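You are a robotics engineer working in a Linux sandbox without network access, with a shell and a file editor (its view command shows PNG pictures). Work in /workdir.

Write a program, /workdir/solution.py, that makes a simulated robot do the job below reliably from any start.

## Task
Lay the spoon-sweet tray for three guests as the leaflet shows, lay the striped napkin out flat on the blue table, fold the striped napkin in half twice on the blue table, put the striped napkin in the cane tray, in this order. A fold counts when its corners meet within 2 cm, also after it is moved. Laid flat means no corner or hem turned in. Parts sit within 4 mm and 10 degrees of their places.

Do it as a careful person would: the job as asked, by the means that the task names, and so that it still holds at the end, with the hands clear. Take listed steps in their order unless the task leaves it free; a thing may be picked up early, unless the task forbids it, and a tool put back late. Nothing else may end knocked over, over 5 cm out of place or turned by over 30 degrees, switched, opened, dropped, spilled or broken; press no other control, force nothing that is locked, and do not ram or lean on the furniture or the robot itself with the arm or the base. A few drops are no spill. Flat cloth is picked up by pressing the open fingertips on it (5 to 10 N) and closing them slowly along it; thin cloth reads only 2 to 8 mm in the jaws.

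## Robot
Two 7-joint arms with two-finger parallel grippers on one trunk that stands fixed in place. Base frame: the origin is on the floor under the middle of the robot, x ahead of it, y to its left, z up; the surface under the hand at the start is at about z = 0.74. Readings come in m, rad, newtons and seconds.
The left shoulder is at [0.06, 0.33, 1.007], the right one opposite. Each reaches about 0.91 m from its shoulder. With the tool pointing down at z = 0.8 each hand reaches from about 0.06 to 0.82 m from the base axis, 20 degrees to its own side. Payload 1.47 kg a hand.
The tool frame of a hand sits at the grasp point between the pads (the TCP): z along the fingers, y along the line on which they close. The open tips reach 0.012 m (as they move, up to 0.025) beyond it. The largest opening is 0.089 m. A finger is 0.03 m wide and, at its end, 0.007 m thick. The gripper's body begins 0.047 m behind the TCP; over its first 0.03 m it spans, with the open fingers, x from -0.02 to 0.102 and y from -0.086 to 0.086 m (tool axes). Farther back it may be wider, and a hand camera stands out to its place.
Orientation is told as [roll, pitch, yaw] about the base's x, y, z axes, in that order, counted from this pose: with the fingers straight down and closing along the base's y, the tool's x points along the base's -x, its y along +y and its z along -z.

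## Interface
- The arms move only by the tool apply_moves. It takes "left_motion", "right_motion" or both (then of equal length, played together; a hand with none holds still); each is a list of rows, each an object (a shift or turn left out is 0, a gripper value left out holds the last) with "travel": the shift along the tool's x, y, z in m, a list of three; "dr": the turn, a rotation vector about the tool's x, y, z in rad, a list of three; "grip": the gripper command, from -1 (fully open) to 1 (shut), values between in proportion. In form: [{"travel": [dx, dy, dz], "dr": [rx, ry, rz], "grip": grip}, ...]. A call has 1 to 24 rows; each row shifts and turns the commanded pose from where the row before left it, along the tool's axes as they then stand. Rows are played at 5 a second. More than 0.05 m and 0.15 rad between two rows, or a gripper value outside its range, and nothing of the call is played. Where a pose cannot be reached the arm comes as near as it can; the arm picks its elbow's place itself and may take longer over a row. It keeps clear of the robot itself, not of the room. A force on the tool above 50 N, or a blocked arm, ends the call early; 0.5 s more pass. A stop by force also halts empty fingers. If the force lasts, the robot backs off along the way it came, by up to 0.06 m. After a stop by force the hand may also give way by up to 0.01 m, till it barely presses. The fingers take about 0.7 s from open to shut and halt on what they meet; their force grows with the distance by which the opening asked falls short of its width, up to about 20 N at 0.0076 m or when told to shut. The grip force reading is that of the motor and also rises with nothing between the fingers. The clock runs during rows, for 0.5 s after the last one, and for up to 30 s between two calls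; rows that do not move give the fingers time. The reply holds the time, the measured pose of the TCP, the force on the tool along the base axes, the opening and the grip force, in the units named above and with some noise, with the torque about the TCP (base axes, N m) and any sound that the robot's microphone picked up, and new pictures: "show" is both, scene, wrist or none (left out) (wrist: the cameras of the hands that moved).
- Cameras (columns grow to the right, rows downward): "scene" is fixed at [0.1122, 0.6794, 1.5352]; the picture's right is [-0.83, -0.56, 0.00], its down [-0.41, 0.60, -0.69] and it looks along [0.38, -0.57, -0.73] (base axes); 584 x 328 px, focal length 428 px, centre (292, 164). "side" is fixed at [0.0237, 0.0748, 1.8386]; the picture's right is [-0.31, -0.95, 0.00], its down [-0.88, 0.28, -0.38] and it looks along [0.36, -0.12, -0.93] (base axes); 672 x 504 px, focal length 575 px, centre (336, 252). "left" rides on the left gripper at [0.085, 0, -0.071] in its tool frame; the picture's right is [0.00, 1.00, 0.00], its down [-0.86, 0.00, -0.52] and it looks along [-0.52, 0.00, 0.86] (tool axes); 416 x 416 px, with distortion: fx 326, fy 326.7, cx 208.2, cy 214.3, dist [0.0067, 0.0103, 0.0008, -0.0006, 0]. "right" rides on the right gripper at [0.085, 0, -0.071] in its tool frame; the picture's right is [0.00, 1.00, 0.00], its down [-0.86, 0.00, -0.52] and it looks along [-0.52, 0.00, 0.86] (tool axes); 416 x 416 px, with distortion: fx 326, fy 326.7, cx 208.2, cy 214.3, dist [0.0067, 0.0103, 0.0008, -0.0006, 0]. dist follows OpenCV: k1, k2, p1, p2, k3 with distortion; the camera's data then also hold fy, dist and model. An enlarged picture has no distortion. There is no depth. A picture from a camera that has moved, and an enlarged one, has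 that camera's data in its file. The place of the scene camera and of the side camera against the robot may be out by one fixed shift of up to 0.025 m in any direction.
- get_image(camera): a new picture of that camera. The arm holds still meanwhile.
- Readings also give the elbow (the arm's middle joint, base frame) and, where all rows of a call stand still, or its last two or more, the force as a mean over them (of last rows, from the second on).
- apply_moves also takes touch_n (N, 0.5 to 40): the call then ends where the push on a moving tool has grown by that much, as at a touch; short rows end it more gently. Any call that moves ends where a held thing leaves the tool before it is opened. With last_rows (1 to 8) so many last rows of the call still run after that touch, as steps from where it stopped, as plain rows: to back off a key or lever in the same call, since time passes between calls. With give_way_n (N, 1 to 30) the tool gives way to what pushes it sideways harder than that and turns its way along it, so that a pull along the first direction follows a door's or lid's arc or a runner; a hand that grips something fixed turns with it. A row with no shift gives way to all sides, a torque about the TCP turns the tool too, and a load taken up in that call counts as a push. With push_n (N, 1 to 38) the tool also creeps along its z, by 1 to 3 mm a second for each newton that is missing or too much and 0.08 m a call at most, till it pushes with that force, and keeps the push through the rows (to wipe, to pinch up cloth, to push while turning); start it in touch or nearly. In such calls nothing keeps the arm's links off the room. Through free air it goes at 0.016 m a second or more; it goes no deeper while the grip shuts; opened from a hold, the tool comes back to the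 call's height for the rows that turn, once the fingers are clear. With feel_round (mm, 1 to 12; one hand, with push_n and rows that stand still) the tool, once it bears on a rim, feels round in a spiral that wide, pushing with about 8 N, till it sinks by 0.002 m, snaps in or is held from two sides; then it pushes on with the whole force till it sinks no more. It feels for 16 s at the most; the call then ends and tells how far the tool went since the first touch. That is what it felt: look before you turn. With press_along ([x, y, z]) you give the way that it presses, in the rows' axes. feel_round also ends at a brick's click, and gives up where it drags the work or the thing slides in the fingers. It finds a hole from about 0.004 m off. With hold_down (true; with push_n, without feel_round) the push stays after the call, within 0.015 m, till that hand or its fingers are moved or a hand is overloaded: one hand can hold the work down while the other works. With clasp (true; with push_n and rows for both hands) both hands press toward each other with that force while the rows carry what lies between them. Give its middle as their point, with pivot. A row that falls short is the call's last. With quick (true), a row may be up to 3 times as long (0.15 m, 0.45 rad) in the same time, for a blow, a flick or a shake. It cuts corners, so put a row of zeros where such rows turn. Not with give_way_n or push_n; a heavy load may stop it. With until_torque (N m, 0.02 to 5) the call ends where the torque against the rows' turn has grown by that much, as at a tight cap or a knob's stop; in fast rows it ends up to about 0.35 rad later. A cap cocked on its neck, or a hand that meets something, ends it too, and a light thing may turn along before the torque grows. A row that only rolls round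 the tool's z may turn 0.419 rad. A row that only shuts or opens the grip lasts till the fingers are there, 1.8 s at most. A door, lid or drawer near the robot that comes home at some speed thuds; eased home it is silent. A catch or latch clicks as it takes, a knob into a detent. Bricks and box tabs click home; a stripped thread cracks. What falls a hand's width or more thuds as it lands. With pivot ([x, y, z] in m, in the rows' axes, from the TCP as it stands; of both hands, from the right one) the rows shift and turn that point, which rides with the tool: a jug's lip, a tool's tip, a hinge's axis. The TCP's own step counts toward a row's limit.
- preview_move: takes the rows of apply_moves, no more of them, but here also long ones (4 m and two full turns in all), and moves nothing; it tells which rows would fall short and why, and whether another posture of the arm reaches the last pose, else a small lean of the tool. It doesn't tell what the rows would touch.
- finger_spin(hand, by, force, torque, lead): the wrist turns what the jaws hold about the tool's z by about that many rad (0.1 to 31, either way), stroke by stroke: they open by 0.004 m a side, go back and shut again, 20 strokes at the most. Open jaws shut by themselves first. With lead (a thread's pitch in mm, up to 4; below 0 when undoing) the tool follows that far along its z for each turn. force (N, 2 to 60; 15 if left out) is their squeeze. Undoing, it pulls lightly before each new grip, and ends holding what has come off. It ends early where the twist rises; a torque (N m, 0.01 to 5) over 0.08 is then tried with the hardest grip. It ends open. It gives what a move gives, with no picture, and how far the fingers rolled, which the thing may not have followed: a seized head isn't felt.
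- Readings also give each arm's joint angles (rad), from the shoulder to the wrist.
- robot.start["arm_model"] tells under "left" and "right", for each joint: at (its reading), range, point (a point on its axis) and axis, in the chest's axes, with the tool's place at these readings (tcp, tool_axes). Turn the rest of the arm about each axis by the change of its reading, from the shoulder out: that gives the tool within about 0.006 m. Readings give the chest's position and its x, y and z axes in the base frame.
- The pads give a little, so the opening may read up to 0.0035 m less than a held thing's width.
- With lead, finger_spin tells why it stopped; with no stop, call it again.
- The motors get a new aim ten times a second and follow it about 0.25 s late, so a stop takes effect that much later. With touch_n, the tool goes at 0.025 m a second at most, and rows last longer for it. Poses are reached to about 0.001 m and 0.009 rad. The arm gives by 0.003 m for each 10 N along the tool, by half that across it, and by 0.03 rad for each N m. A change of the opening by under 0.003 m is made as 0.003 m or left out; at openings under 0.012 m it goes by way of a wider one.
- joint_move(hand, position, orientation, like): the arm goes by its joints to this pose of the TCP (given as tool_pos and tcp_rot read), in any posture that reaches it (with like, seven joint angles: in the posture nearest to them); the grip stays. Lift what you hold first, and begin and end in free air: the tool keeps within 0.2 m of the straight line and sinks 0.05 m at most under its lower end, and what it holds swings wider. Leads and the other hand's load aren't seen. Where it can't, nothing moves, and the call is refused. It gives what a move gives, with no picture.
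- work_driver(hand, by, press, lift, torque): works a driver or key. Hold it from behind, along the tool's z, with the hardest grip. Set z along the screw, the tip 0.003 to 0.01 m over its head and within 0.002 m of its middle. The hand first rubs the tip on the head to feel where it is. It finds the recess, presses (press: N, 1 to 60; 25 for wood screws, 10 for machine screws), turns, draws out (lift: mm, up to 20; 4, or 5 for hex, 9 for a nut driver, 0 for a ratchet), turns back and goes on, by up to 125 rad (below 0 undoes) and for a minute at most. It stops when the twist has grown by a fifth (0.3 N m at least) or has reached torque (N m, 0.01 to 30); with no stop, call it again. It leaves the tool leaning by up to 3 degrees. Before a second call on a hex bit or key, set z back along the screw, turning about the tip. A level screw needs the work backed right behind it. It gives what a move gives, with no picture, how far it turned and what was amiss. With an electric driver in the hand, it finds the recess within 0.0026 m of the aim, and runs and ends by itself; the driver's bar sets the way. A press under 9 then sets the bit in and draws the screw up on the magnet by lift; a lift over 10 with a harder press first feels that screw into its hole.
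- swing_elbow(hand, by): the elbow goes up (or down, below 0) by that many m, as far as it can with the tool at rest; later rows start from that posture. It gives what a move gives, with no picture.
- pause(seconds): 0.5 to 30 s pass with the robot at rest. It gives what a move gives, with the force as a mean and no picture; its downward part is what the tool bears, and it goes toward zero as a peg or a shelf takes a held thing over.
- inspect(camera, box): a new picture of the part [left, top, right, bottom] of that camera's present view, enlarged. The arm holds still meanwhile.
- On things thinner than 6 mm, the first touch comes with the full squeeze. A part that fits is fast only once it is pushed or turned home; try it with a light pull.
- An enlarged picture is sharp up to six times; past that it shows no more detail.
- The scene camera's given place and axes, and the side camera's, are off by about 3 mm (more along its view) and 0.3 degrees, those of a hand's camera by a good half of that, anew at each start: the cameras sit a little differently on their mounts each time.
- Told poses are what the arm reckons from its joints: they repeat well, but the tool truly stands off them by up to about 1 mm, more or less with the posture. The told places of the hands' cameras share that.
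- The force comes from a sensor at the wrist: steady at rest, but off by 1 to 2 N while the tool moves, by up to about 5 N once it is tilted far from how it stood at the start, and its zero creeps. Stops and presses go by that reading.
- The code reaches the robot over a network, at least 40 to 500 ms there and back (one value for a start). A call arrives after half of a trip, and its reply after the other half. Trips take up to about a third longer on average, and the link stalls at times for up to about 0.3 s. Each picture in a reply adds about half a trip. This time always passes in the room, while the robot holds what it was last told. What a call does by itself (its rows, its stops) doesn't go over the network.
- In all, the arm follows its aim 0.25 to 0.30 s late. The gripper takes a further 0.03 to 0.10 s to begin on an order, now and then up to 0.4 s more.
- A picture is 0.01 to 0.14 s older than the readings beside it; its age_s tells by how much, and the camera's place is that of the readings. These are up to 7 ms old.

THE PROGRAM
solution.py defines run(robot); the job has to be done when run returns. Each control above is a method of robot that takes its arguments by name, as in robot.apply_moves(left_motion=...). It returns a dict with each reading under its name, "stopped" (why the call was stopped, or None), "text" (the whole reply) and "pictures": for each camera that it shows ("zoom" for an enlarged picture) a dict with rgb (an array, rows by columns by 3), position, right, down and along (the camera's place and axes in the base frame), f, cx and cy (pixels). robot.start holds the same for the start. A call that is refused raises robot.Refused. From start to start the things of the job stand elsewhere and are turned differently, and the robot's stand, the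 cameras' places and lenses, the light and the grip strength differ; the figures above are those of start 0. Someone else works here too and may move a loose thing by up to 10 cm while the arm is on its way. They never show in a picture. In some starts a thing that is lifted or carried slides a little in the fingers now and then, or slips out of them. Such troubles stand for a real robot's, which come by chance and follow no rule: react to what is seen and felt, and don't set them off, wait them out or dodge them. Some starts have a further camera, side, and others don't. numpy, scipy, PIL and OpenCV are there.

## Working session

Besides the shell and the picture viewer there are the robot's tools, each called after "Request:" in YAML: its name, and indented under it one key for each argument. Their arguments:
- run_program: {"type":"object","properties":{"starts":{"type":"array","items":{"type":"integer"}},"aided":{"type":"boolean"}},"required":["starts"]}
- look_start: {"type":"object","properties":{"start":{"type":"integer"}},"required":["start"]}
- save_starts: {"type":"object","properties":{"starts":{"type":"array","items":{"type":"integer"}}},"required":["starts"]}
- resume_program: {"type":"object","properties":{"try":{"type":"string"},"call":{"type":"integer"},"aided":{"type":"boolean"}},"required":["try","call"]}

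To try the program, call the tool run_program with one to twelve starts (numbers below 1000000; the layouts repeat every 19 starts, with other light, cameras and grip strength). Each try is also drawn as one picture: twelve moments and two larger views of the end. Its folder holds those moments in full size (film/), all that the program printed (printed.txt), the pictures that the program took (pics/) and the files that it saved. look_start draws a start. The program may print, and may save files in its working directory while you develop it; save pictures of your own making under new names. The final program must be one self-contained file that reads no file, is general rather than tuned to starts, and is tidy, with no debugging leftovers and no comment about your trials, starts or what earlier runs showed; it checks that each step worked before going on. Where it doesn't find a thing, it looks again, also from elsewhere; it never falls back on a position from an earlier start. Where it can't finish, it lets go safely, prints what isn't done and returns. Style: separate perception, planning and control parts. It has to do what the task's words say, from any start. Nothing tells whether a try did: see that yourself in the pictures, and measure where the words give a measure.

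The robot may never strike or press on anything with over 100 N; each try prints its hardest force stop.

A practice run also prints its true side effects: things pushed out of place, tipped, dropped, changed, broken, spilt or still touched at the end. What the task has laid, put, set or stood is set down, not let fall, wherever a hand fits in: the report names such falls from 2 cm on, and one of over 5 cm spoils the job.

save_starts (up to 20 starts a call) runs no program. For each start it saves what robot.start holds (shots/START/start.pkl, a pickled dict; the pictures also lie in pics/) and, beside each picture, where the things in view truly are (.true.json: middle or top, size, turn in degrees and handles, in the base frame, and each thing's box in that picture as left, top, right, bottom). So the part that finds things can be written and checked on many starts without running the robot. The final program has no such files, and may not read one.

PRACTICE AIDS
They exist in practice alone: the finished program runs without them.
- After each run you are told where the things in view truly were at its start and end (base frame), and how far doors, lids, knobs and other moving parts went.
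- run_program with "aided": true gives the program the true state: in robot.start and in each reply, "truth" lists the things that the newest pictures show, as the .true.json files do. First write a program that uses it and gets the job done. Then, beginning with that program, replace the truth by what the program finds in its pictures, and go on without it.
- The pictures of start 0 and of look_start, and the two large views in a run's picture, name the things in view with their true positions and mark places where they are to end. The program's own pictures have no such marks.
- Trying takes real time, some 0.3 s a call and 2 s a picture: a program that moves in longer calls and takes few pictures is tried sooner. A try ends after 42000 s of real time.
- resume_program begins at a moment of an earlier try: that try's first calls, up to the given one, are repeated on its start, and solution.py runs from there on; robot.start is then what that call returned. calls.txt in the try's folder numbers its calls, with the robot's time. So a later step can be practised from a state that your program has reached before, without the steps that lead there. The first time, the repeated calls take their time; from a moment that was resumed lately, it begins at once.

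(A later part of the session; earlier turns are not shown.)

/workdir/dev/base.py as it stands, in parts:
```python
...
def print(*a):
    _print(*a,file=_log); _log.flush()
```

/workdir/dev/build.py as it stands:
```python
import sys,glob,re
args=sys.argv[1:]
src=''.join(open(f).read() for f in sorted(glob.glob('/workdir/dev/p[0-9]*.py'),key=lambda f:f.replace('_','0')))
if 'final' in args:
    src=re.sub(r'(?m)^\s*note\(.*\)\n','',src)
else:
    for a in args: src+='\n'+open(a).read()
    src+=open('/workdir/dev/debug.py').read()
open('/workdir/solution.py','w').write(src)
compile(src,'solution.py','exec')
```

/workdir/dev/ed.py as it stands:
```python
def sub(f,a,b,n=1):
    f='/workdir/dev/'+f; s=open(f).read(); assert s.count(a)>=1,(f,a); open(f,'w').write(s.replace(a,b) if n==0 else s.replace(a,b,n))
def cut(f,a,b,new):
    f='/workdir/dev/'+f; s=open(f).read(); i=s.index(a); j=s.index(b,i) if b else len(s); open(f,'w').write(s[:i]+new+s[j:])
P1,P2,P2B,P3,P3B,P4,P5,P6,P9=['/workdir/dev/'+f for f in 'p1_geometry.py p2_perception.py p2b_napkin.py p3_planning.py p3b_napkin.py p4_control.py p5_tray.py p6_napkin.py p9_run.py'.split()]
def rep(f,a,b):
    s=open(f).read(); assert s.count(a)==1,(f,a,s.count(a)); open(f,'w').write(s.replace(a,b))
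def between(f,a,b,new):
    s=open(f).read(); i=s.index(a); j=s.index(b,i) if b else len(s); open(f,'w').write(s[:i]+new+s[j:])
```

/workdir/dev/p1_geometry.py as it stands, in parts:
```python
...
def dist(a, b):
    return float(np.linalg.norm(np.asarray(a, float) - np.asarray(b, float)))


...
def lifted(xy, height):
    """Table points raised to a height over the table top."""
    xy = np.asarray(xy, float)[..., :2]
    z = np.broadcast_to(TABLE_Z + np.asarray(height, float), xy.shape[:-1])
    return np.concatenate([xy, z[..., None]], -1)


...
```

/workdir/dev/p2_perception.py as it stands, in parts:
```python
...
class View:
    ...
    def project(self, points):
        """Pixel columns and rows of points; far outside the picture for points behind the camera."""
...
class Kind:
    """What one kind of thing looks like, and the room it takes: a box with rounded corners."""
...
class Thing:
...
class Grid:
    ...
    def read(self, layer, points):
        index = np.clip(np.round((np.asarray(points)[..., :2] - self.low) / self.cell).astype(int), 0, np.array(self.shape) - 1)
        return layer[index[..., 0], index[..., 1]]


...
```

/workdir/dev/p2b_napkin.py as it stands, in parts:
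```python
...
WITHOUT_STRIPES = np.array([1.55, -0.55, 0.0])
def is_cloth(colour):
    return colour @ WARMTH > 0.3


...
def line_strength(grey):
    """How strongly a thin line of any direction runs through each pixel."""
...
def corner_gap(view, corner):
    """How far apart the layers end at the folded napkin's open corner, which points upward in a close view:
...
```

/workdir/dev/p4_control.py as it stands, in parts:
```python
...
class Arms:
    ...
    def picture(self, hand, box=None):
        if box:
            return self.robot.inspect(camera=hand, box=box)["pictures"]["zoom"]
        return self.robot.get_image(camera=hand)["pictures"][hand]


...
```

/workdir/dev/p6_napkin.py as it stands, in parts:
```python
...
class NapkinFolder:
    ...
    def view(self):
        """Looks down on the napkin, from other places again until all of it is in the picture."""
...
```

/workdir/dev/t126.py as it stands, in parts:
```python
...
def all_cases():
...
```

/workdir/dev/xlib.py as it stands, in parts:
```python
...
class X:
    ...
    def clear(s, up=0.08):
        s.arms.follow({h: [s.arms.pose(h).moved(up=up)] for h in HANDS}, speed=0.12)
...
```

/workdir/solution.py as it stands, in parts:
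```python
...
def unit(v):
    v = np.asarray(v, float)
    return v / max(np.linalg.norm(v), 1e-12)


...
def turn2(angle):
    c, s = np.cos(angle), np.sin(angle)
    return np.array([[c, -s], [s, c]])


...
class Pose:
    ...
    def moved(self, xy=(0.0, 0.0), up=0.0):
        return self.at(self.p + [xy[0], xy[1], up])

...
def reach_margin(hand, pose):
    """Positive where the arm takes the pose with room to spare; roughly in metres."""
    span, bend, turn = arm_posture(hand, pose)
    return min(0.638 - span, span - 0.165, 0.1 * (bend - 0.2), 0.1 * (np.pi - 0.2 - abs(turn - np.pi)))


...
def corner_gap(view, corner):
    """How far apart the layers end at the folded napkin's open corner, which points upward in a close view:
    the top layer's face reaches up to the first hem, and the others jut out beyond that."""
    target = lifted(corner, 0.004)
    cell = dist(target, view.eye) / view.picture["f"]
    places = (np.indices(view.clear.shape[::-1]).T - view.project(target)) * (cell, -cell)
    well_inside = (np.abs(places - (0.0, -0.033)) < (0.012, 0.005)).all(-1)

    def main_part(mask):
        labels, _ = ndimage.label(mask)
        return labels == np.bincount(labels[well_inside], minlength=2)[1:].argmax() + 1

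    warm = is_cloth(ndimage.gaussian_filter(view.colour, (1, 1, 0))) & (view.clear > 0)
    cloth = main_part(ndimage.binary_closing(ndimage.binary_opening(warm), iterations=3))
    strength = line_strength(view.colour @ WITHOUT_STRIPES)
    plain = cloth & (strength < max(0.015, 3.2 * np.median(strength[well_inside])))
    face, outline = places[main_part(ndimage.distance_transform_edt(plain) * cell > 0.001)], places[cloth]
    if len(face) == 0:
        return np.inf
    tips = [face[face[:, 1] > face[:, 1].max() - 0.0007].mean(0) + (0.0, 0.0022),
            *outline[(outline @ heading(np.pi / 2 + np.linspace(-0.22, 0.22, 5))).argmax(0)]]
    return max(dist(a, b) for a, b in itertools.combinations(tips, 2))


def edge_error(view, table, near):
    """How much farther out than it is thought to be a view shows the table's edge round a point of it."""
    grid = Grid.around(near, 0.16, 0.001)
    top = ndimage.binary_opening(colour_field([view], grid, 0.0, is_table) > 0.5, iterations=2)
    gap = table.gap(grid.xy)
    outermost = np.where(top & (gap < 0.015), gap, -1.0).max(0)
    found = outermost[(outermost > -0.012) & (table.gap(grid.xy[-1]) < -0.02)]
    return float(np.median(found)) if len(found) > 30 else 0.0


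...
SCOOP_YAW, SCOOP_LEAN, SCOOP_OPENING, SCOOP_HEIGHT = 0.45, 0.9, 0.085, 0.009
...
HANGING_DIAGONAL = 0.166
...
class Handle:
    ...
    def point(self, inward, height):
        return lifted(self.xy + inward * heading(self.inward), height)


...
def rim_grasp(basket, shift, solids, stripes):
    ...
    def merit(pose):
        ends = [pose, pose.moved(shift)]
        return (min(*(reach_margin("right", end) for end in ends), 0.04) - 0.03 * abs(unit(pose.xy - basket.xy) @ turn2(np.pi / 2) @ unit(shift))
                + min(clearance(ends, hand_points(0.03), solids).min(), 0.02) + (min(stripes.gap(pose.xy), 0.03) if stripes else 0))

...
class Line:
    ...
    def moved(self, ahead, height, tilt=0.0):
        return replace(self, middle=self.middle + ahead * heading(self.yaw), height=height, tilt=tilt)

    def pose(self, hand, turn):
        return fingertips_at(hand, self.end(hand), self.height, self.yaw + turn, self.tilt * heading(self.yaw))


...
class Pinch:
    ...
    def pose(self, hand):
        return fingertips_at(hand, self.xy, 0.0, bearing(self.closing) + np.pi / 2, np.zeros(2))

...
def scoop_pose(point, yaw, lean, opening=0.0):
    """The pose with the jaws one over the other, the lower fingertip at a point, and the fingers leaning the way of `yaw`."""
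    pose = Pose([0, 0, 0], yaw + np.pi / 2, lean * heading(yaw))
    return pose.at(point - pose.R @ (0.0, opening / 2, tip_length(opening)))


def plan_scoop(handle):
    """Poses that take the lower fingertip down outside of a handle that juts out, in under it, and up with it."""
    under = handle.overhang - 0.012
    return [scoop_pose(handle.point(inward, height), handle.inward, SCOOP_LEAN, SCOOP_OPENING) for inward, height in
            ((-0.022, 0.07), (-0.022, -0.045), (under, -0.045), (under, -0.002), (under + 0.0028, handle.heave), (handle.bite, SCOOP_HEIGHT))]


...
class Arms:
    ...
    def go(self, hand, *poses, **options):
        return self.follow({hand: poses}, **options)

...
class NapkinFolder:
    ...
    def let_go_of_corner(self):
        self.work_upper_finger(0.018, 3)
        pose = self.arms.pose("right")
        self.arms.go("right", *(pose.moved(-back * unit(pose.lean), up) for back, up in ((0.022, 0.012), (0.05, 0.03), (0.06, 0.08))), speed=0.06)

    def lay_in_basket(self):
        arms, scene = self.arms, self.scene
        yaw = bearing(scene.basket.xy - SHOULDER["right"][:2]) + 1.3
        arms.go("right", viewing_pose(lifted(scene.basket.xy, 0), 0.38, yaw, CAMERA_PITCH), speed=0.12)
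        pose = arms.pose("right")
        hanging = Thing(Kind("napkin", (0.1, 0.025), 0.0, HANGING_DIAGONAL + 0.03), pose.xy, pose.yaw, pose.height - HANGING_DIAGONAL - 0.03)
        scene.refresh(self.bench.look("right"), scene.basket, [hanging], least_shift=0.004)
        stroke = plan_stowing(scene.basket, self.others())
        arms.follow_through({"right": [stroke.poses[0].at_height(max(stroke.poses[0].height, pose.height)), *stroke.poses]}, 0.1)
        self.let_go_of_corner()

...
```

View /workdir/v/a.png

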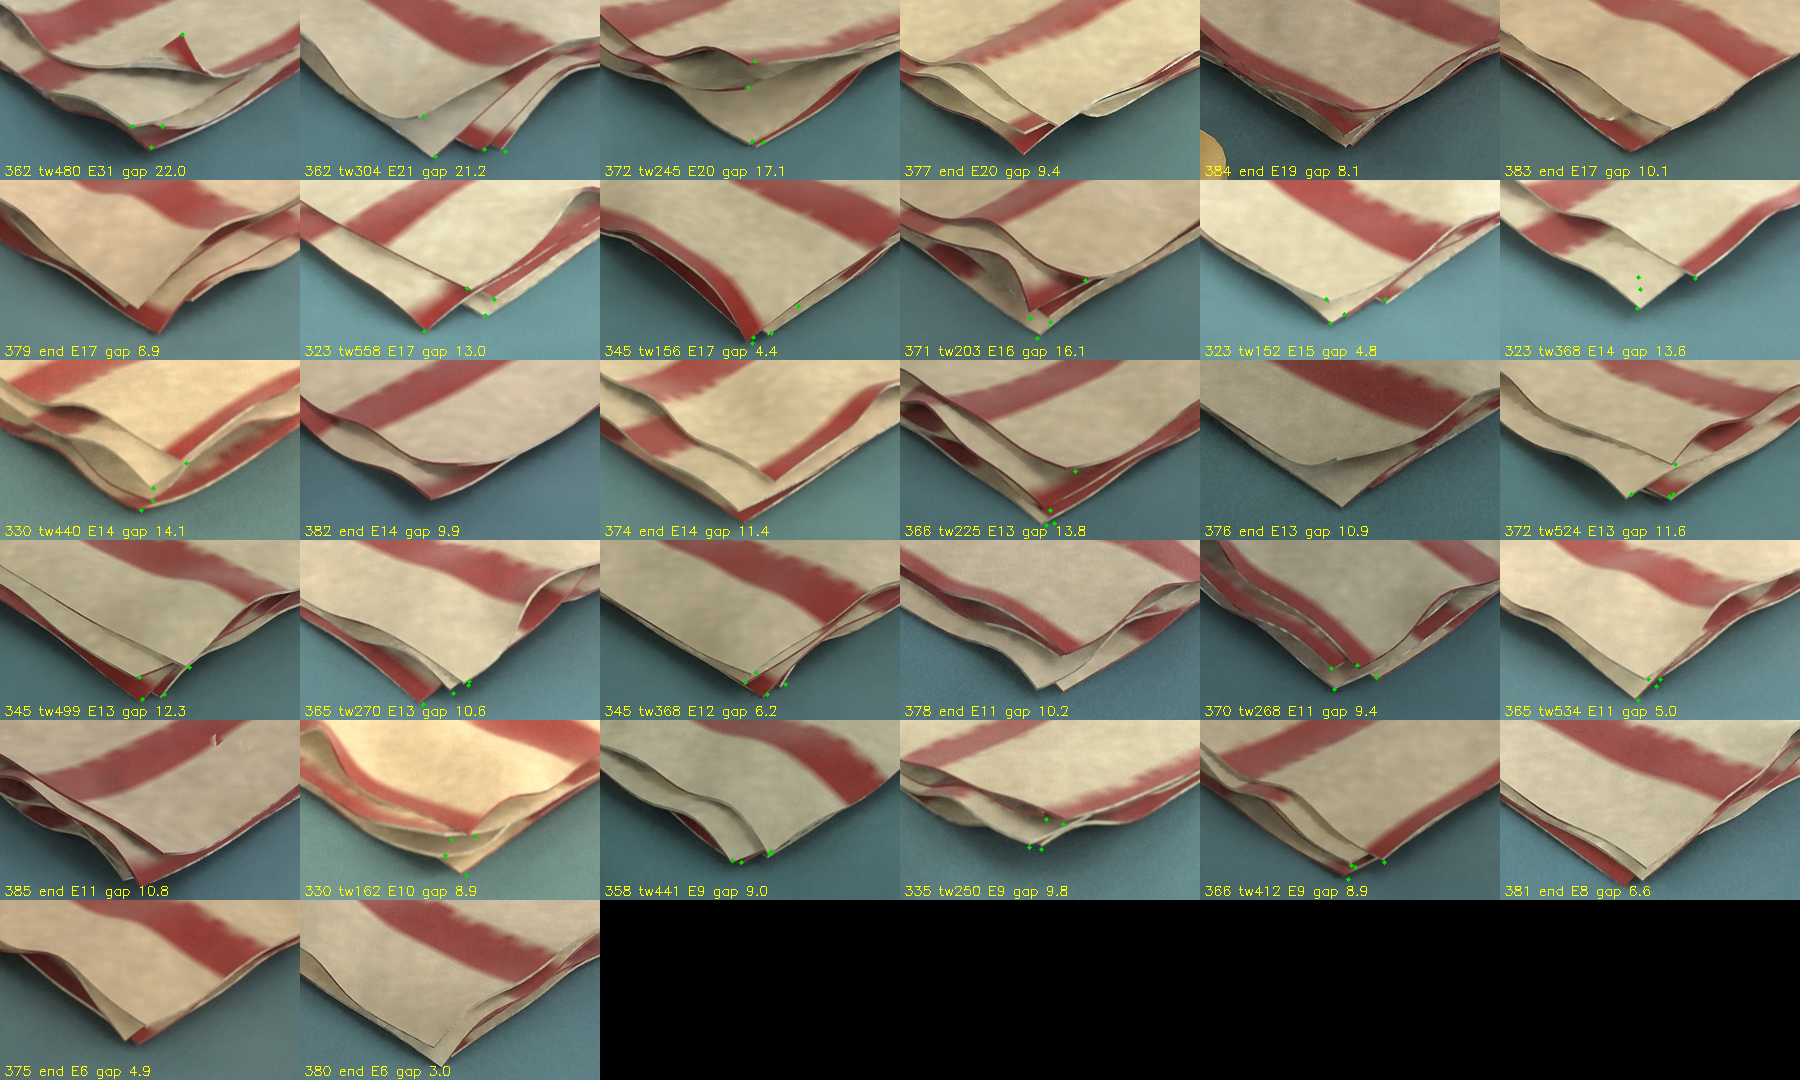

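```bash
cd /workdir/dev && cat > t127.py <<'EOF'
from t126 import *
def gap2(view,corner,k=9,span=0.02,show=False):
    target = lifted(corner, 0.004)
    cell = dist(target, view.eye) / view.picture["f"]
    places = (np.indices(view.clear.shape[::-1]).T - view.project(target)) * (cell, -cell)
    well_inside = (np.abs(places - (0.0, -0.033)) < (0.012, 0.005)).all(-1)
    def main_part(mask):
        labels, _ = ndimage.label(mask)
        return labels == np.bincount(labels[well_inside], minlength=2)[1:].argmax() + 1
    warm = is_cloth(ndimage.gaussian_filter(view.colour, (1, 1, 0))) & (view.clear > 0)
    cloth = main_part(ndimage.binary_closing(ndimage.binary_opening(warm), iterations=3))
    strength = line_strength(view.colour @ WITHOUT_STRIPES)
    plain = cloth & (strength < max(0.015, 3.2 * np.median(strength[well_inside])))
    face = places[main_part(ndimage.distance_transform_edt(plain) * cell > 0.001)]
    skyline = places[cloth.argmax(0), np.arange(cloth.shape[1])][cloth.any(0)]
    peaks = skyline[skyline[:, 1] == ndimage.maximum_filter(skyline[:, 1], k)]
    peaks = peaks[np.linalg.norm(peaks - peaks[peaks[:,1].argmax()],axis=1) < span]
    tips = [face[face[:, 1] > face[:, 1].max() - 0.0007].mean(0) + (0.0, 0.0022), *peaks]
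    e=max(dist(a, b) for a, b in itertools.combinations(tips, 2))
    if not show: return e
    im=view.picture['rgb'].copy(); u0,v0=view.project(target); im[cloth&~ndimage.binary_erosion(cloth)]=(0,0,255)
    for q in tips: cv2.circle(im,(int(u0+q[0]/cell),int(v0-q[1]/cell)),4,(255,255,0),1)
    return e,im
if __name__=='__main__':
    for name,E,v,xy,C in all_cases():
        print('%-16s %4.1f  old %4.1f '%(name,E,1000*corner_gap(v,xy)),*['%5.1f'%(1000*gap2(v,xy,k)) for k in (7,9,11,13)],'|',*['%5.1f'%(1000*gap2(v,xy,k,0.027)) for k in (9,11,13)])
EOF
OMP_NUM_THREADS=1 python t127.py
```

```text
362 tw480 E31    31.3  old 22.0   32.2  29.3  29.3  22.0 |  29.3  29.3  22.0
362 wi510 E26    25.5  old 22.2   22.2  22.2  22.2  22.2 |  22.2  22.2  22.2
362 tw304 E21    20.9  old 21.2   23.1  21.2  21.2  21.2 |  21.2  21.2  21.2
372 tw245 E20    20.1  old 17.1   17.1  17.1  17.1  17.1 |  25.6  17.1  17.1
377 end E20      19.5  old  9.4   31.2  18.6  16.6  16.6 |  18.6  16.6  16.6
384 end E19      19.4  old  8.1    8.1   8.1   8.1   8.1 |   8.1   8.1   8.1
362 wi335 E18    18.2  old 16.8   19.5  19.5  19.5  19.5 |  19.5  19.5  19.5
383 end E17      17.5  old 10.1   10.1  10.1  10.1  10.1 |  10.1  10.1  10.1
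379 end E17      17.5  old  6.9   11.2  11.2  11.2  11.2 |  25.2  25.2  25.2
323 tw558 E17    17.2  old 13.0   13.3  13.3  13.3  13.3 |  13.3  13.3  13.3
345 tw156 E17    16.6  old  4.4    5.2   5.2   5.2   5.2 |   5.2   5.2   5.2
323 wi589 E16    16.2  old 11.4   13.1  13.1  13.1  13.1 |  13.1  13.1  13.1
345 wi187 E16    16.1  old  4.5    5.5   5.5   5.5   5.5 |   5.5   5.5   5.5
371 tw203 E16    15.9  old 16.1   16.1  16.1  16.1  16.1 |  16.1  16.1  16.1
372 wi276 E15    15.4  old 12.4   12.4  12.4  12.4  12.4 |  12.4  12.4  12.4
323 tw152 E15    15.0  old  4.8   12.6  12.6  12.6  12.6 |  12.6  12.6  12.6
323 wi183 E15    14.8  old  3.7   12.4  12.4  12.4  12.4 |  12.4  12.4  12.4
323 wi399 E15    14.6  old 14.3   14.3  14.3  14.3  14.3 |  14.3  14.3  14.3
323 tw368 E14    14.5  old 13.6   13.6  13.6  13.6  13.6 |  13.6  13.6  13.6
330 tw440 E14    14.1  old 14.1   14.1  14.1  14.1  14.1 |  14.1  14.1  14.1
382 end E14      14.0  old  9.9   19.4   9.9   9.9   9.9 |   9.9   9.9   9.9
374 end E14      13.9  old 11.4   11.4  11.4  11.4  11.4 |  11.4  11.4  11.4
371 wi234 E14    13.7  old 14.5   16.8  16.8  14.5  14.5 |  16.8  14.5  14.5
366 tw225 E13    13.2  old 13.8   13.8  13.8  13.8  13.8 |  13.8  13.8  13.8
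376 end E13      13.1  old 10.9   13.6  13.6  13.6  10.9 |  13.6  13.6  10.9
372 tw524 E13    13.0  old 11.6   11.6  11.6  11.6  11.6 |  26.5  11.6  11.6
345 tw499 E13    13.0  old 12.3   12.3  12.3  12.3  12.3 |  12.3  12.3  12.3
365 tw270 E13    12.6  old 10.6   10.7  10.7  10.7  10.6 |  10.7  10.7  10.6
345 tw368 E12    11.7  old  6.2   20.3   7.4   7.4   7.4 |   7.4   7.4   7.4
365 wi301 E12    11.7  old 10.1   10.2  10.2  10.2  10.2 |  10.2  10.2  10.2
378 end E11      11.2  old 10.2   19.5  19.5  10.2  10.2 |  23.4  10.2  10.2
372 wi555 E11    11.2  old 10.3   10.3  10.3  10.3  10.3 |  10.3  10.3  10.3
370 tw268 E11    11.2  old  9.4    9.4   9.4   9.4   9.4 |   9.4   9.4   9.4
365 tw534 E11    11.1  old  5.0    5.0   5.0   5.0   5.0 |   5.0   5.0   5.0
366 wi254 E11    11.0  old 11.4   11.4  11.4  11.4  11.4 |  11.4  11.4  11.4
345 wi530 E11    11.0  old 11.2   11.2  11.2  11.2  11.2 |  11.2  11.2  11.2
385 end E11      10.8  old 10.8   24.3  24.3  24.3  12.6 |  24.3  24.3  12.6
330 tw162 E10    10.5  old  8.9   15.7   8.9   8.9   8.9 |   8.9   8.9   8.9
358 tw441 E9      9.4  old  9.0   23.9   9.0   9.0   9.0 |  26.9  26.9   9.0
330 wi472 E9      9.2  old  9.7    9.7   9.7   9.7   9.7 |   9.7   9.7   9.7
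335 tw250 E9      8.7  old  9.8   35.2  34.4  33.4  33.4 |  34.4  33.4  33.4
366 tw412 E9      8.6  old  8.9    9.1   9.1   9.1   9.1 |   9.1   9.1   9.1
381 end E8        8.1  old  6.6    6.6   6.6   6.6   6.6 |   6.6   6.6   6.6
375 end E6        6.3  old  4.9    6.4   6.4   6.4   6.4 |   6.4   6.4   6.4
380 end E6        6.2  old  3.0    3.0   3.0   3.0   3.0 |   3.0   3.0   3.0
```

```bash
cd /workdir/dev && cat > e3.py <<'EOF'
from ed import *
between(P2B,'''    face, outline = places[main_part(''','''def edge_error(''','''    face = places[main_part(ndimage.distance_transform_edt(plain) * cell > 0.001)]
    if len(face) == 0:
        return np.inf
    skyline = places[cloth.argmax(0), np.arange(cloth.shape[1])][cloth.any(0)]
    peaks = skyline[skyline[:, 1] == ndimage.maximum_filter(skyline[:, 1], 13)]
    tips = [face[face[:, 1] > face[:, 1].max() - 0.0007].mean(0) + (0.0, 0.0022),
            *(peak for peak in peaks if dist(peak, peaks[peaks[:, 1].argmax()]) < 0.021)]
    return max(dist(a, b) for a, b in itertools.combinations(tips, 2))


''')
rep(P3B,'''        return (min(*(reach_margin("right", end) for end in ends), 0.04) - 0.03 * abs(unit(pose.xy - basket.xy) @ turn2(np.pi / 2) @ unit(shift))
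''','''        leverage = abs(unit(pose.xy - basket.xy) @ turn2(np.pi / 2) @ unit(shift))
        return (min(*(reach_margin("right", end) for end in ends), 0.04) - 0.03 * leverage
''')
rep(P3B,'''    return [scoop_pose(handle.point(inward, height), handle.inward, SCOOP_LEAN, SCOOP_OPENING) for inward, height in
            ((-0.022, 0.07), (-0.022, -0.045), (under, -0.045), (under, -0.002), (under + 0.0028, handle.heave), (handle.bite, SCOOP_HEIGHT))]
''','''    way = (-0.022, 0.07), (-0.022, -0.045), (under, -0.045), (under, -0.002), (under + 0.0028, handle.heave), (handle.bite, SCOOP_HEIGHT)
    return [scoop_pose(handle.point(inward, height), handle.inward, SCOOP_LEAN, SCOOP_OPENING) for inward, height in way]
''')
rep(P6,'''        pose = self.arms.pose("right")
        self.arms.go("right", *(pose.moved(-back * unit(pose.lean), up) for back, up in ((0.022, 0.012), (0.05, 0.03), (0.06, 0.08))), speed=0.06)
''','''        pose, way_out = self.arms.pose("right"), ((0.022, 0.012), (0.05, 0.03), (0.06, 0.08))
        self.arms.go("right", *(pose.moved(-back * unit(pose.lean), up) for back, up in way_out), speed=0.06)
''')
rep(P6,'''        pose = arms.pose("right")
        hanging = Thing(Kind("napkin", (0.1, 0.025), 0.0, HANGING_DIAGONAL + 0.03), pose.xy, pose.yaw, pose.height - HANGING_DIAGONAL - 0.03)
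''','''        pose, length = arms.pose("right"), HANGING_DIAGONAL + 0.03
        hanging = Thing(Kind("napkin", (0.1, 0.025), 0.0, length), pose.xy, pose.yaw, pose.height - length)
''')
EOF
PYTHONPATH=. python e3.py; python build.py final; OMP_NUM_THREADS=1 python t127.py | awk '{print $1,$2,$4,$6}' | paste - - - - -; cat > unused.py <<'EOF'
import ast,re,collections
s=open('/workdir/solution.py').read(); t=ast.parse(s); words=collections.Counter(re.findall(r'\w+',s))
for n in ast.walk(t):
    if isinstance(n,(ast.FunctionDef,ast.ClassDef)) and words[n.name]<2: print('unused',n.name)
    if isinstance(n,ast.Name) and isinstance(n.ctx,ast.Store) and words[n.id]<2: print('unused',n.id)
    if isinstance(n,ast.FunctionDef):
        st={m.id for m in ast.walk(n) if isinstance(m,ast.Name) and isinstance(m.ctx,ast.Store)}|{a.arg for a in n.args.args}; ld={m.id for m in ast.walk(n) if isinstance(m,ast.Name) and isinstance(m.ctx,ast.Load)}
        if st-ld-{'_','self'}: print(n.name,st-ld-{'_','self'})
EOF
python unused.py; grep -n "#" ../solution.py | grep -v "====" ; sed -n 140,540p p2_perception.py
```

```text
362 tw480 31.3 22.0	362 wi510 25.5 22.2	362 tw304 20.9 21.2	372 tw245 20.1 17.1	377 end 19.5 16.6
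384 end 19.4 8.1	362 wi335 18.2 19.5	383 end 17.5 10.1	379 end 17.5 11.2	323 tw558 17.2 13.3
345 tw156 16.6 5.2	323 wi589 16.2 13.1	345 wi187 16.1 5.5	371 tw203 15.9 16.1	372 wi276 15.4 12.4
323 tw152 15.0 12.6	323 wi183 14.8 12.4	323 wi399 14.6 14.3	323 tw368 14.5 13.6	330 tw440 14.1 14.1
382 end 14.0 9.9	374 end 13.9 11.4	371 wi234 13.7 14.5	366 tw225 13.2 13.8	376 end 13.1 10.9
372 tw524 13.0 11.6	345 tw499 13.0 12.3	365 tw270 12.6 10.6	345 tw368 11.7 7.4	365 wi301 11.7 10.2
378 end 11.2 10.2	372 wi555 11.2 10.3	370 tw268 11.2 9.4	365 tw534 11.1 5.0	366 wi254 11.0 11.4
345 wi530 11.0 11.2	385 end 10.8 12.6	330 tw162 10.5 8.9	358 tw441 9.4 9.0	330 wi472 9.2 9.7
335 tw250 8.7 33.4	366 tw412 8.6 9.1	381 end 8.1 6.6	375 end 6.3 6.4	380 end 6.2 3.0
unused STOW_OPENING
put {'count'}
12:# Geometry
172:# Perception
950:# Planning
1683:# Control

@dataclass(eq=False)
class Thing:
    kind: Kind
    xy: np.ndarray
    yaw: float = 0.0
    lift: float = 0.0
    score: float = 0.0

    def outward(self, points):
        """Points of the thing's frame in the base frame."""
        return self.xy + np.asarray(points) @ turn2(self.yaw).T

    def inward(self, points):
        return (np.asarray(points)[..., :2] - self.xy) @ turn2(self.yaw)

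    def gap(self, points):
        """Level distance of points from the thing; below zero inside it."""
        over = np.abs(self.inward(points)) - self.kind.half
        return np.linalg.norm(np.maximum(over, 0), axis=-1) + np.minimum(over.max(-1), 0) - self.kind.radius

    def corners(self, margin=0.0):
        around = heading(np.arange(0.5, 12) * np.pi / 6).T
        outline = self.outward(np.sign(around) * self.kind.half + around * (self.kind.radius + margin))
        return np.vstack([lifted(outline, self.lift + h) for h in (0.0, self.kind.height + margin)])


CORK_TOP, POCKET_FLOOR, RACK_TOP = 0.016, 0.008, 0.042
POCKETS = {"jar": [(0.1, 0.0359)],
           "glass": [(x, 0.0359) for x in (0.025, -0.04, -0.105)],
           "dish": [(x, -0.0341) for x in (0.025, -0.04, -0.105)]}
POCKET_RADIUS = {"jar": 0.0258, "glass": 0.0211, "dish": 0.0191}
SLOTS = [(-0.024, 0.0), (0.0, 0.0), (0.024, 0.0)]
RACK_AT = np.array([0.0991, -0.0357])
LIGHTER, COOLER = np.array([0.5, 0.5, 0.0]), np.array([-0.7, 0.0, 0.7])

TRAY = Kind("serving tray", (0.145, 0.075), 0.0, 0.022, (0.5, 3.0), 0.3, 2 * np.pi,
            [rings([(*xy, POCKET_RADIUS[name]) for name in POCKETS for xy in POCKETS[name]], LIGHTER, CORK_TOP, count=20),
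             frames([(0, 0)], (0.1446, 0.0747), (-0.4, 0.0, 1.0), 0.0208, 0.008, wall=True),
             frames([RACK_AT], (0.0357, 0.0107), (0.0, -1.0, 0.15), RACK_TOP - 0.0004, 0.004),
             frames(RACK_AT + SLOTS, (0.0051, 0.0025), LIGHTER, RACK_TOP, 0.003)])
JAR = Kind("jar", (0, 0), 0.0245, 0.068, (0.7, 3.0), 0.3, 0.0, [rings([(0, 0, 0.0225)], (-0.9, 0.0, 0.1), 0.0675)])
GLASS = Kind("glass", (0, 0), 0.024, 0.075, (-0.25, 0.4), 0.2, 0.0,
             [rings([(0, 0, 0.0218)], -LIGHTER, 0.075), rings([(0, 0, 0.0239)], LIGHTER, 0.075)])
DISH = Kind("dish", (0, 0), 0.029, 0.032, (0.22, 0.95), 0.4, 0.0, [rings([(0, 0, 0.0263)], (-0.9, -0.3, 0.5), 0.0313)])
BLOCK = Kind("fork block", (0.042, 0.022), 0.0, 0.034, (0.6, 3.0), 0.35, np.pi,
             [frames([(0, 0)], (0.042, 0.022), COOLER, 0.0074, 0.003)])
BASKET = Kind("cane tray", (0.095, 0.095), 0.0, 0.022, (0.35, 3.0), 0.5, np.pi / 2,
              [frames([(0, 0)], (0.095, 0.095), COOLER, 0.022, 0.008, wall=True)])
LEAFLET = Kind("leaflet", (0.1, 0.21), 0.0, 0.0, (0.25, 3.0), 0.25, 2 * np.pi,
               [Edge(np.array([(-0.1, y) for y in np.linspace(-0.205, 0.205, 60)]), np.tile((-1.0, 0.0), (60, 1)),
                     np.array([-0.2, -0.4, -0.4]), 0.002)])
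RACK = Kind("rack", (0.036, 0.0105), 0.0, RACK_TOP, period=np.pi,
            edges=[frames([(0, 0)], (0.0357, 0.0107), (0.0, -1.0, 0.15), RACK_TOP - 0.0004, 0.004),
                   frames(SLOTS, (0.0051, 0.0025), LIGHTER, RACK_TOP, 0.003)])
POCKET = {name: Kind("pocket", (0, 0), radius, CORK_TOP, edges=[rings([(0, 0, radius)], LIGHTER, CORK_TOP)])
          for name, radius in POCKET_RADIUS.items()}
FALLEN_GLASS = Kind("fallen glass", (0.0375, 0.022), 0.0, 0.044, least_match=0.09, period=np.pi)
FALLEN_JAR = Kind("fallen jar", (0.034, 0.0245), 0.0, 0.049, (0.2, 3.0), 0.25, 2 * np.pi,
                  [lines([((x, y * 0.0245), (0, y), 0.006) for x in (-0.026, 0.016) for y in (-1, 1)], LIGHTER, 0.0245),
                   lines([((x, 0), (way, 0), 0.014) for x, way in ((-0.016, 1), (0.01, -1), (0.023, 1))], LIGHTER, 0.045)])
FORK = Kind("fork", (0.0, 0.004), 0.0055, 0.104, period=np.pi)
FORK_TOP = Kind("fork top", (0, 0), 0.0055, 0.1, (0.1, 0.9), 0.2, 0.0, [rings([(0, 0, 0.0054)], -1.5 * BRIGHTNESS, 0.0985, 24)])
FORK_FOOT_IN_BLOCK, FORK_FOOT_IN_RACK, TINES_REACH = 0.008, 0.016, 0.0036
SEATS = [(kind, place) for kind in (JAR, GLASS, DISH) for place in POCKETS[kind.name]]
STOOD_UP = {FALLEN_JAR: JAR, FALLEN_GLASS: GLASS}


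class Grid:
    """Square cells over a part of the table; rows run along x."""

    def __init__(self, low, high, cell):
        self.low, self.cell = np.array(low, float), cell
        self.shape = tuple(np.ceil((np.array(high) - low) / cell).astype(int))
        self.xy = self.low + np.moveaxis(np.indices(self.shape), 0, -1) * cell

    @staticmethod
    def around(xy, reach, cell):
        return Grid(np.array(xy) - reach, np.array(xy) + reach, cell)

    def read(self, layer, points):
        index = np.clip(np.round((np.asarray(points)[..., :2] - self.low) / self.cell).astype(int), 0, np.array(self.shape) - 1)
        return layer[index[..., 0], index[..., 1]]


def edge_field(views, grid, edge, lift):
    """The direction of an edge's colour step at each cell, as the mean over the views that see the cell."""
    total, count = np.zeros(grid.shape + (2,), np.float32), np.zeros(grid.shape, np.float32)
    for view in views:
        colour, seen = view.sample(lifted(grid.xy, lift + edge.height))
        shade = (colour @ edge.contrast).astype(np.float32)
        step = np.stack([cv2.Sobel(shade, -1, 0, 1), cv2.Sobel(shade, -1, 1, 0)], -1) / 4
        seen = cv2.erode(seen.astype(np.uint8), None)
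        total += step * (seen / np.sqrt((step ** 2).sum(-1) + 0.12 ** 2))[..., None]
        count += seen
    return total / np.maximum(count, 1)[..., None]


def colour_field(views, grid, height, test):
    """At each cell, the share of the views seeing it in which its colour passes a test."""
    total, count = np.zeros(grid.shape, np.float32), np.zeros(grid.shape, np.float32)
    for view in views:
        colour, seen = view.sample(lifted(grid.xy, height))
        total += seen * test(colour)
        count += seen
    return total / np.maximum(count, 1)


def streak_field(views, grid, heights):
    """How much narrow light streaks run through each cell, and their way as a doubled angle."""
    total, count = np.zeros(grid.shape, np.complex64), np.zeros(grid.shape, np.float32)
    for view in views:
        colour, seen = view.sample(lifted(grid.xy, heights))
        light = cv2.morphologyEx(colour, cv2.MORPH_TOPHAT, cv2.getStructuringElement(cv2.MORPH_ELLIPSE, (11, 11))).min(-1)
        step = (cv2.Sobel(light, -1, 0, 1) + 1j * cv2.Sobel(light, -1, 1, 0)) / 4
        seen = cv2.erode(seen.astype(np.uint8), None)
        total -= seen * step ** 2 / (np.abs(step) ** 2 + 0.06 ** 2)
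        count += seen
    return total / np.maximum(count, 1)


def gather(layer, offsets, weights, cell):
    """At each cell, the weighted mean of a layer at these offsets from it."""
    cells = np.round(offsets / cell).astype(int)
    middle = np.abs(cells).max()
    kernel = np.zeros((2 * middle + 1,) * 2, np.float32)
    np.add.at(kernel, tuple(cells.T + middle), weights / len(cells))
    return cv2.filter2D(layer, -1, kernel, borderType=cv2.BORDER_CONSTANT)


def find(views, kind, grid, ground, count=1, yaws=None, taken=(), lift=0.0):
    """The places on a ground, best first, where a kind's edges and colour match and no `taken` thing stands."""
    edges = kind.edges[:2]
    coolest, warmest = (-3.0, 3.0) if kind is GLASS and lift else kind.warmth
    if yaws is None:
        yaws = np.arange(0, max(kind.period, 1e-6), 1.5 * grid.cell / (np.hypot(*kind.half) + kind.radius))
    fields = [edge_field(views, grid, edge, lift) for edge in edges]
    top = colour_field(views, grid, lift + kind.height, lambda c: (c @ WARMTH > coolest) & (c @ WARMTH < warmest))
    spots = np.mgrid[-1:1:7j, -1:1:7j].reshape(2, -1).T * (0.7 * np.array(kind.half) + 0.55 * kind.radius)
    best, best_yaw = np.zeros(grid.shape), np.zeros(grid.shape)
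    for yaw in yaws:
        turn = turn2(yaw)
        score = sum(gather(steps[..., axis], edge.points @ turn.T, edge.normals @ turn[axis], grid.cell)
                    for edge, steps in zip(edges, fields) for axis in (0, 1)) / len(edges)
        score *= gather(top, spots @ turn.T, 1.0, grid.cell)
        best_yaw[score > best] = yaw
        best = np.maximum(best, score)
    if ground:
        best[ground.gap(grid.xy) > 0.005] = 0
    found = []
    while len(found) < count:
        for thing in (*taken, *found[-1:]):
            best[thing.gap(grid.xy) < 0.7 * (min(kind.half) + kind.radius)] = 0
        cell = np.unravel_index(best.argmax(), grid.shape)
        if best[cell] < kind.least_match * (0.65 if lift else 1):
            break
        found.append(fit(views, Thing(kind, grid.xy[cell], best_yaw[cell], lift)))
    return found


def find_fallen_glass(views, grid, tray, table):
    """Where light streaks run side by side for the length of a glass and no farther, on the table or on the tray."""
    def band(layer, yaw, first, last):
        return gather(layer, patch(np.arange(first, last, 0.002), np.linspace(-0.02, 0.02, 21)) @ turn2(yaw).T, 1.0, grid.cell)

    gap = tray.gap(grid.xy)
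    warm = ndimage.binary_dilation(colour_field(views, grid, 0.022, lambda colour: colour @ WARMTH > 0.5) > 0.3, iterations=3)
    streaks = streak_field(views, grid, 0.022 + CORK_TOP * (gap < 0)) * (table.gap(grid.xy) < -0.005) * ((gap < -0.008) | ~warm)
    best, found = FALLEN_GLASS.least_match, []
    for yaw in np.arange(0, np.pi, np.pi / 36):
        along = (streaks * np.exp(-2j * yaw)).real.astype(np.float32)
        halves = band(along, yaw, -0.035, 0.0), band(along, yaw, 0.001, 0.036)
        beyond = np.maximum(band(along, yaw, -0.075, -0.044), 0) + np.maximum(band(along, yaw, 0.045, 0.076), 0)
        score = (4 * np.minimum(*halves) + sum(halves)) / 6 - beyond / 2
        cell = np.unravel_index(score.argmax(), grid.shape)
        if score[cell] > best:
            best, found = score[cell], [Thing(FALLEN_GLASS, grid.xy[cell], yaw, CORK_TOP * (gap[cell] < 0), 0.8)]
    return found


def sight_edges(view, thing, reach):
    """Looks for the thing's edges within reach of where they should be.
    Gives the model's points, normals and heights, the rays on which they were found, and how many are in sight."""
    offsets = np.linspace(-reach, reach, 33)
    pixel = dist(view.eye, lifted(thing.xy, thing.lift + thing.kind.height)) / view.picture["f"]
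    blur = max(0.6 * pixel / (offsets[1] - offsets[0]), 0.7)
    columns, in_sight = [], 0
    for edge in thing.kind.edges:
        points, normals = thing.outward(edge.points), edge.normals @ turn2(thing.yaw).T
        line = lifted(points[:, None] + offsets[:, None] * normals[:, None], thing.lift + edge.height)
        colour, seen = view.sample(line)
        seen = seen.all(1) & ~(edge.wall & (((view.eye[:2] - points) * normals).sum(1) > 0))
        step = ndimage.gaussian_filter1d(colour @ edge.contrast, blur, axis=1, order=1, mode="nearest")
        peak, rows = step.argmax(1), np.arange(len(points))
        good = seen & (peak > 0) & (peak < len(offsets) - 1) & (step[rows, peak] * blur > 0.015)
        rays = (line[rows, peak] - view.eye) @ view.axes
        columns.append([a[good] for a in (edge.points, edge.normals, np.full(len(points), edge.height), rays)])
        in_sight += seen.sum()
    return [np.concatenate(parts) for parts in zip(*columns)], in_sight


def misfit(view, sighting, thing):
    """How far the sighted edges lie outside the thing's, in pixels."""
    points, normals, heights, rays = sighting
    rays = rays @ view.axes.T
    rays = rays * ((TABLE_Z + thing.lift + heights - view.eye[2]) / rays[:, 2])[:, None]
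    off = ((thing.inward(view.eye + rays) - points) * normals).sum(1)
    return off * view.picture["f"] / np.linalg.norm(rays, axis=1)


FREE, UNTURNED = (20, 20, 2), (300, 300, 1000)
MOUNT_TRUST = (2400, 2400, 2400, 1200, 1200, 1200)


def fit(views, guess, reaches=(0.006, 0.003, 0.002), trust=FREE, mount=None):
    """Moves a thing onto its edges in the views; its score is the share of the edge points in sight that agree.
    `trust` weighs the guess's x, y and yaw. With `mount`, the camera's correction is fitted too, in place."""
    def placed(x):
        return Thing(guess.kind, guess.xy + x[:2], guess.yaw + x[2] * (guess.kind.period > 0), guess.lift)

    def misfits(x):
        if mount is not None:
            mount[:] = x[3:]
            for view in views:
                view.remount(mount)
        return np.concatenate([misfit(view, s, placed(x)) for view, (s, _) in zip(views, sightings)])

    def residuals(x, scale):
        off = misfits(x) / scale
        return np.append(scale * np.sign(off) * np.sqrt(np.log1p(off ** 2)), x * prior)

    x = np.concatenate([np.zeros(3), [] if mount is None else mount])
    prior = np.array(trust + MOUNT_TRUST)[:len(x)]
    for reach in reaches:
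        sightings = [sight_edges(view, placed(x), reach) for view in views]
        x = optimize.least_squares(residuals, x, x_scale=1 / prior, args=[max(0.6, 200 * reach)]).x
    thing = placed(x)
    agreeing = (np.abs(misfits(x)) < 1.5).sum()
    thing.score = agreeing / max(sum(n for _, n in sightings), min(40, 0.4 * sum(len(e.points) for e in guess.kind.edges)))
    return thing


def fork_foot(view, foot):
    """Where the foot of a held fork is in the tool's frame, from the streak that its tines make against the table.
    None if there is no such streak, or anything else behind it."""
    grid = Grid((-0.012, -0.008), (0.014, 0.008), 0.0002)
    colour, _ = view.sample(view.tool.p + np.dstack([grid.xy, np.full(grid.shape, foot[2])]) @ view.tool.R.T)
    odd = ndimage.gaussian_filter(np.linalg.norm(colour - np.median(colour, 1, keepdims=True), axis=-1), 1.5)
    ridge, behind = odd[:, 20:-20].max(1), max(odd[:, :12].max(), odd[:, -12:].max(), odd[-10:].max())
    if behind > 0.17 or ridge[:10].max() < behind + 0.03:
        return None
    faint = np.flatnonzero(ridge > max(behind + 0.02, 0.08))[-1]
    end = np.flatnonzero(ridge > 0.5 * ridge[max(faint - 15, 0):faint + 1].max())[-1]
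    return np.array([grid.xy[end, 0, 0] - TINES_REACH, grid.xy[0, odd[max(end - 15, 0):end + 1].sum(0).argmax(), 1], foot[2]])


def box_round(points):
    """The smallest rectangle round points of the table."""
    centre, size, angle = cv2.minAreaRect(points.astype(np.float32))
    return Thing(Kind("box", np.array(size) / 2, 0.0, 0.0), np.array(centre), np.radians(angle))


def is_table(colour):
    return (np.abs(colour @ WARMTH) < 0.22) & (np.abs(colour @ [-0.5, 1.0, -0.5]) < 0.12)


def find_table(views, grid):
    """The table top, as the box around the largest patch of its colour."""
    blue = ndimage.binary_opening(colour_field(views, grid, 0.0, is_table) > 0.7, iterations=3)
    labels, _ = ndimage.label(blue)
    return box_round(grid.xy[labels == np.argmax(np.bincount(labels[blue]))])


class Scene:
    """What is known about the things on the table."""
    AREA, BACK = ((0.12, -0.74), (1.0, 0.82)), ((0.55, -0.45), (1.2, 0.6))

    def __init__(self):
        self.table = self.tray = self.block = self.basket = self.leaflet = self.napkin = None
        self.loose, self.seated = [], []
        self.forks_in_block, self.forks_in_rack = list(SLOTS), []

    def seat(self, kind, place):
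        return Thing(kind, self.tray.outward(place), self.tray.yaw, POCKET_FLOOR)

    def rack(self):
        return Thing(RACK, self.tray.outward(RACK_AT), self.tray.yaw)

    def block_fork(self, slot):
        return Thing(FORK, self.block.outward(slot), self.block.yaw, FORK_FOOT_IN_BLOCK)

    def rack_fork(self, slot):
        return Thing(FORK, self.tray.outward(RACK_AT + slot), self.tray.yaw, FORK_FOOT_IN_RACK)

    def standing(self):
        """The things that stand on the table itself."""
        return [thing for thing in (self.tray, self.basket, self.leaflet, self.block, *self.loose) if thing]

    def upright(self):
        """The parts that can hide something of the tray or the fork block."""
        return (self.loose + [self.seat(*seat) for seat in self.seated]
                + [self.block_fork(slot) for slot in self.forks_in_block if self.block]
                + [self.rack_fork(slot) for slot in self.forks_in_rack])

    def solids(self):
        """All that a hand has to keep clear of."""
        solids = self.upright() + [thing for thing in (self.tray, self.block, self.basket) if thing]
        if self.tray:
            solids.append(self.rack())
        if self.leaflet:
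            solids += [Thing(Kind("leaflet", (0.1 - 0.015 * step, 0.215), 0.0, 0.046 * (step + 1)),
                             self.leaflet.outward((0.015 * step, 0)), self.leaflet.yaw) for step in range(6)]
        return solids

    def missing(self, kind):
        """How many parts of a kind are neither seated nor found elsewhere."""
        kinds = [seat[0] for seat in self.seated] + [STOOD_UP.get(part.kind, part.kind) for part in self.loose]
        return len(POCKETS[kind.name]) - kinds.count(kind)

    def credible(self, part):
        """Tells a true part from a chance likeness and from its picture on the leaflet."""
        return part.score > 0.62 and not (self.leaflet and self.leaflet.gap(part.xy) < 0.03)

    def survey(self, views, strays):
        """Finds all things anew in views from high up, if asked also parts in odd places. Tells whether nothing is missing."""
        def best(kind, cell, count=1, yaws=None):
            return find(views, kind, Grid(*self.AREA, cell), self.table, count, yaws, self.standing())

        self.table = find_table(views, Grid(*self.AREA, 0.004))
        known, self.loose = (self.tray, self.basket, self.leaflet, self.block), []
        self.tray = self.block = self.basket = self.leaflet = None
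        near = None if known[0] is None else known[0].yaw + np.arange(-1, 1, 0.03)
        self.tray = (best(TRAY, 0.003, yaws=near) or known[:1])[0]
        self.basket = (best(BASKET, 0.003) or known[1:2])[0]
        self.leaflet = (find(views, LEAFLET, Grid(*self.BACK, 0.004), None, 1, np.arange(-0.8, 0.8, 0.025), self.standing())
                        or known[2:3])[0]
        near = None if known[3] is None else known[3].yaw + np.arange(-1.5, 1.5, 0.06)
        self.block = (best(BLOCK, 0.002, yaws=near) or known[3:])[0]
        for kind in (JAR, DISH, GLASS):
            found = [part for part in best(kind, 0.0015, self.missing(kind) + 1) if self.credible(part)] if self.missing(kind) else []
            self.loose += found[:self.missing(kind)]
        cloth = Cloth(views, Grid(*self.AREA, 0.002), self)
        self.napkin = cloth.centre if cloth.found else self.napkin
        if not all((self.tray, self.basket, self.block, cloth.found)):
            return False
        for kind in (JAR, DISH, GLASS):
            if strays and self.missing(kind):
                self.loose += self.stray(views, kind)
        return len(self.loose) + len(self.seated) == len(SEATS)

    def stray(self, views, kind):
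        """The likeliest part of a kind that has fallen over or has come to stand on the tray, if there is one."""
        views = [view.without([solid for solid in self.solids() if solid is not self.tray]) for view in views]
        area, tray = Grid(*self.AREA, 0.0015), Grid.around(self.tray.xy, 0.18, 0.0015)
        found = find(views, kind, tray, self.tray, taken=self.upright(), lift=(POCKET_FLOOR + CORK_TOP) / 2)
        if found and min(dist(found[0].xy, self.seat(*seat).xy) for seat in SEATS) < 0.006:
            found = [fit(views, replace(found[0], lift=POCKET_FLOOR))]
        if kind is GLASS:
            found += find_fallen_glass(views, area, self.tray, self.table)
        if kind is JAR:
            found += find(views, FALLEN_JAR, area, self.table, 3, taken=[Thing(NAPKIN, self.napkin)])
            found += find(views, FALLEN_JAR, tray, self.tray, lift=CORK_TOP)
        note('STRAY', [(t.kind.name, t.xy, round(t.yaw, 2), round(t.score, 2)) for t in found])
        return sorted(filter(self.credible, found), key=lambda part: part.score)[-1:]

    def refresh(self, view, thing, held=(), least_shift=0.0):
        """Brings a thing up to date from a close view, also if it was moved. Tells whether it was found.
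        From a view that is too poor for fine work, shifts under `least_shift` are not believed."""
        views = [view.without([other for other in (*self.upright(), *held) if other is not thing])]
        if thing.kind is FALLEN_GLASS:
            found = (find_fallen_glass(views, Grid.around(thing.xy, 0.18, 0.0015), self.tray, self.table) or [replace(thing, score=0)])[0]
        else:
            found = max(fit(views, thing, (0.009, 0.004, 0.002)), fit(views, thing, (0.0025, 0.002)), key=lambda t: t.score)
        if found.score < (0.86 if thing.kind is TRAY else 0.7) and thing.kind not in STOOD_UP:
            yaws = thing.yaw + np.arange(-0.8, 0.8, 0.03) if thing.kind.period else None
            grid = Grid.around(thing.xy, 0.15 + np.hypot(*thing.kind.half), 0.003 if thing.kind.half[0] > 0.05 else 0.0015)
            others = [other for other in self.standing() if other is not thing]
            found = max([found, *find(views, thing.kind, grid, self.table, 1, yaws, others)], key=lambda t: t.score)
        note('   refresh', thing.kind.name, found.xy, found.xy - thing.xy, found.yaw - thing.yaw, found.score)
        thing.score, seen = found.score, found.score >= (0.3 if thing.kind is FALLEN_JAR else 0.5)
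        if seen and dist(found.xy, thing.xy) >= least_shift:
            thing.xy, thing.yaw, thing.lift = found.xy, found.yaw, found.lift
        return seen

    def fork_lean(self, view, slot):
        """How far from its slot, along the rack and across it, a view from above shows the top of a fork."""
        fork = self.rack_fork(slot)
        reach = Thing(Kind("reach", (0.005, 0.007), 0.0, 0.0), fork.xy, fork.yaw)
        tops = find([view], FORK_TOP, Grid.around(fork.xy, 0.022, 0.0005), reach, lift=fork.lift)
        note('LEAN', slot[0], [(1000 * fork.inward(top.xy), top.score) for top in tops])
        return fork.inward(tops[0].xy) if tops else np.zeros(2)

    def align_tray(self, view, landmark, *held):
        """Shifts the tray by what a view shows of one of its pockets or its rack. Tells whether that was seen."""
        found = fit([view.without([*self.upright(), *held])], landmark, (0.006, 0.003, 0.0015), UNTURNED)
        note('   align', (found.xy - landmark.xy) * 1000, found.score)
        if found.score >= 0.65:
            self.tray.xy = self.tray.xy + found.xy - landmark.xy
        return found.score >= 0.65
```

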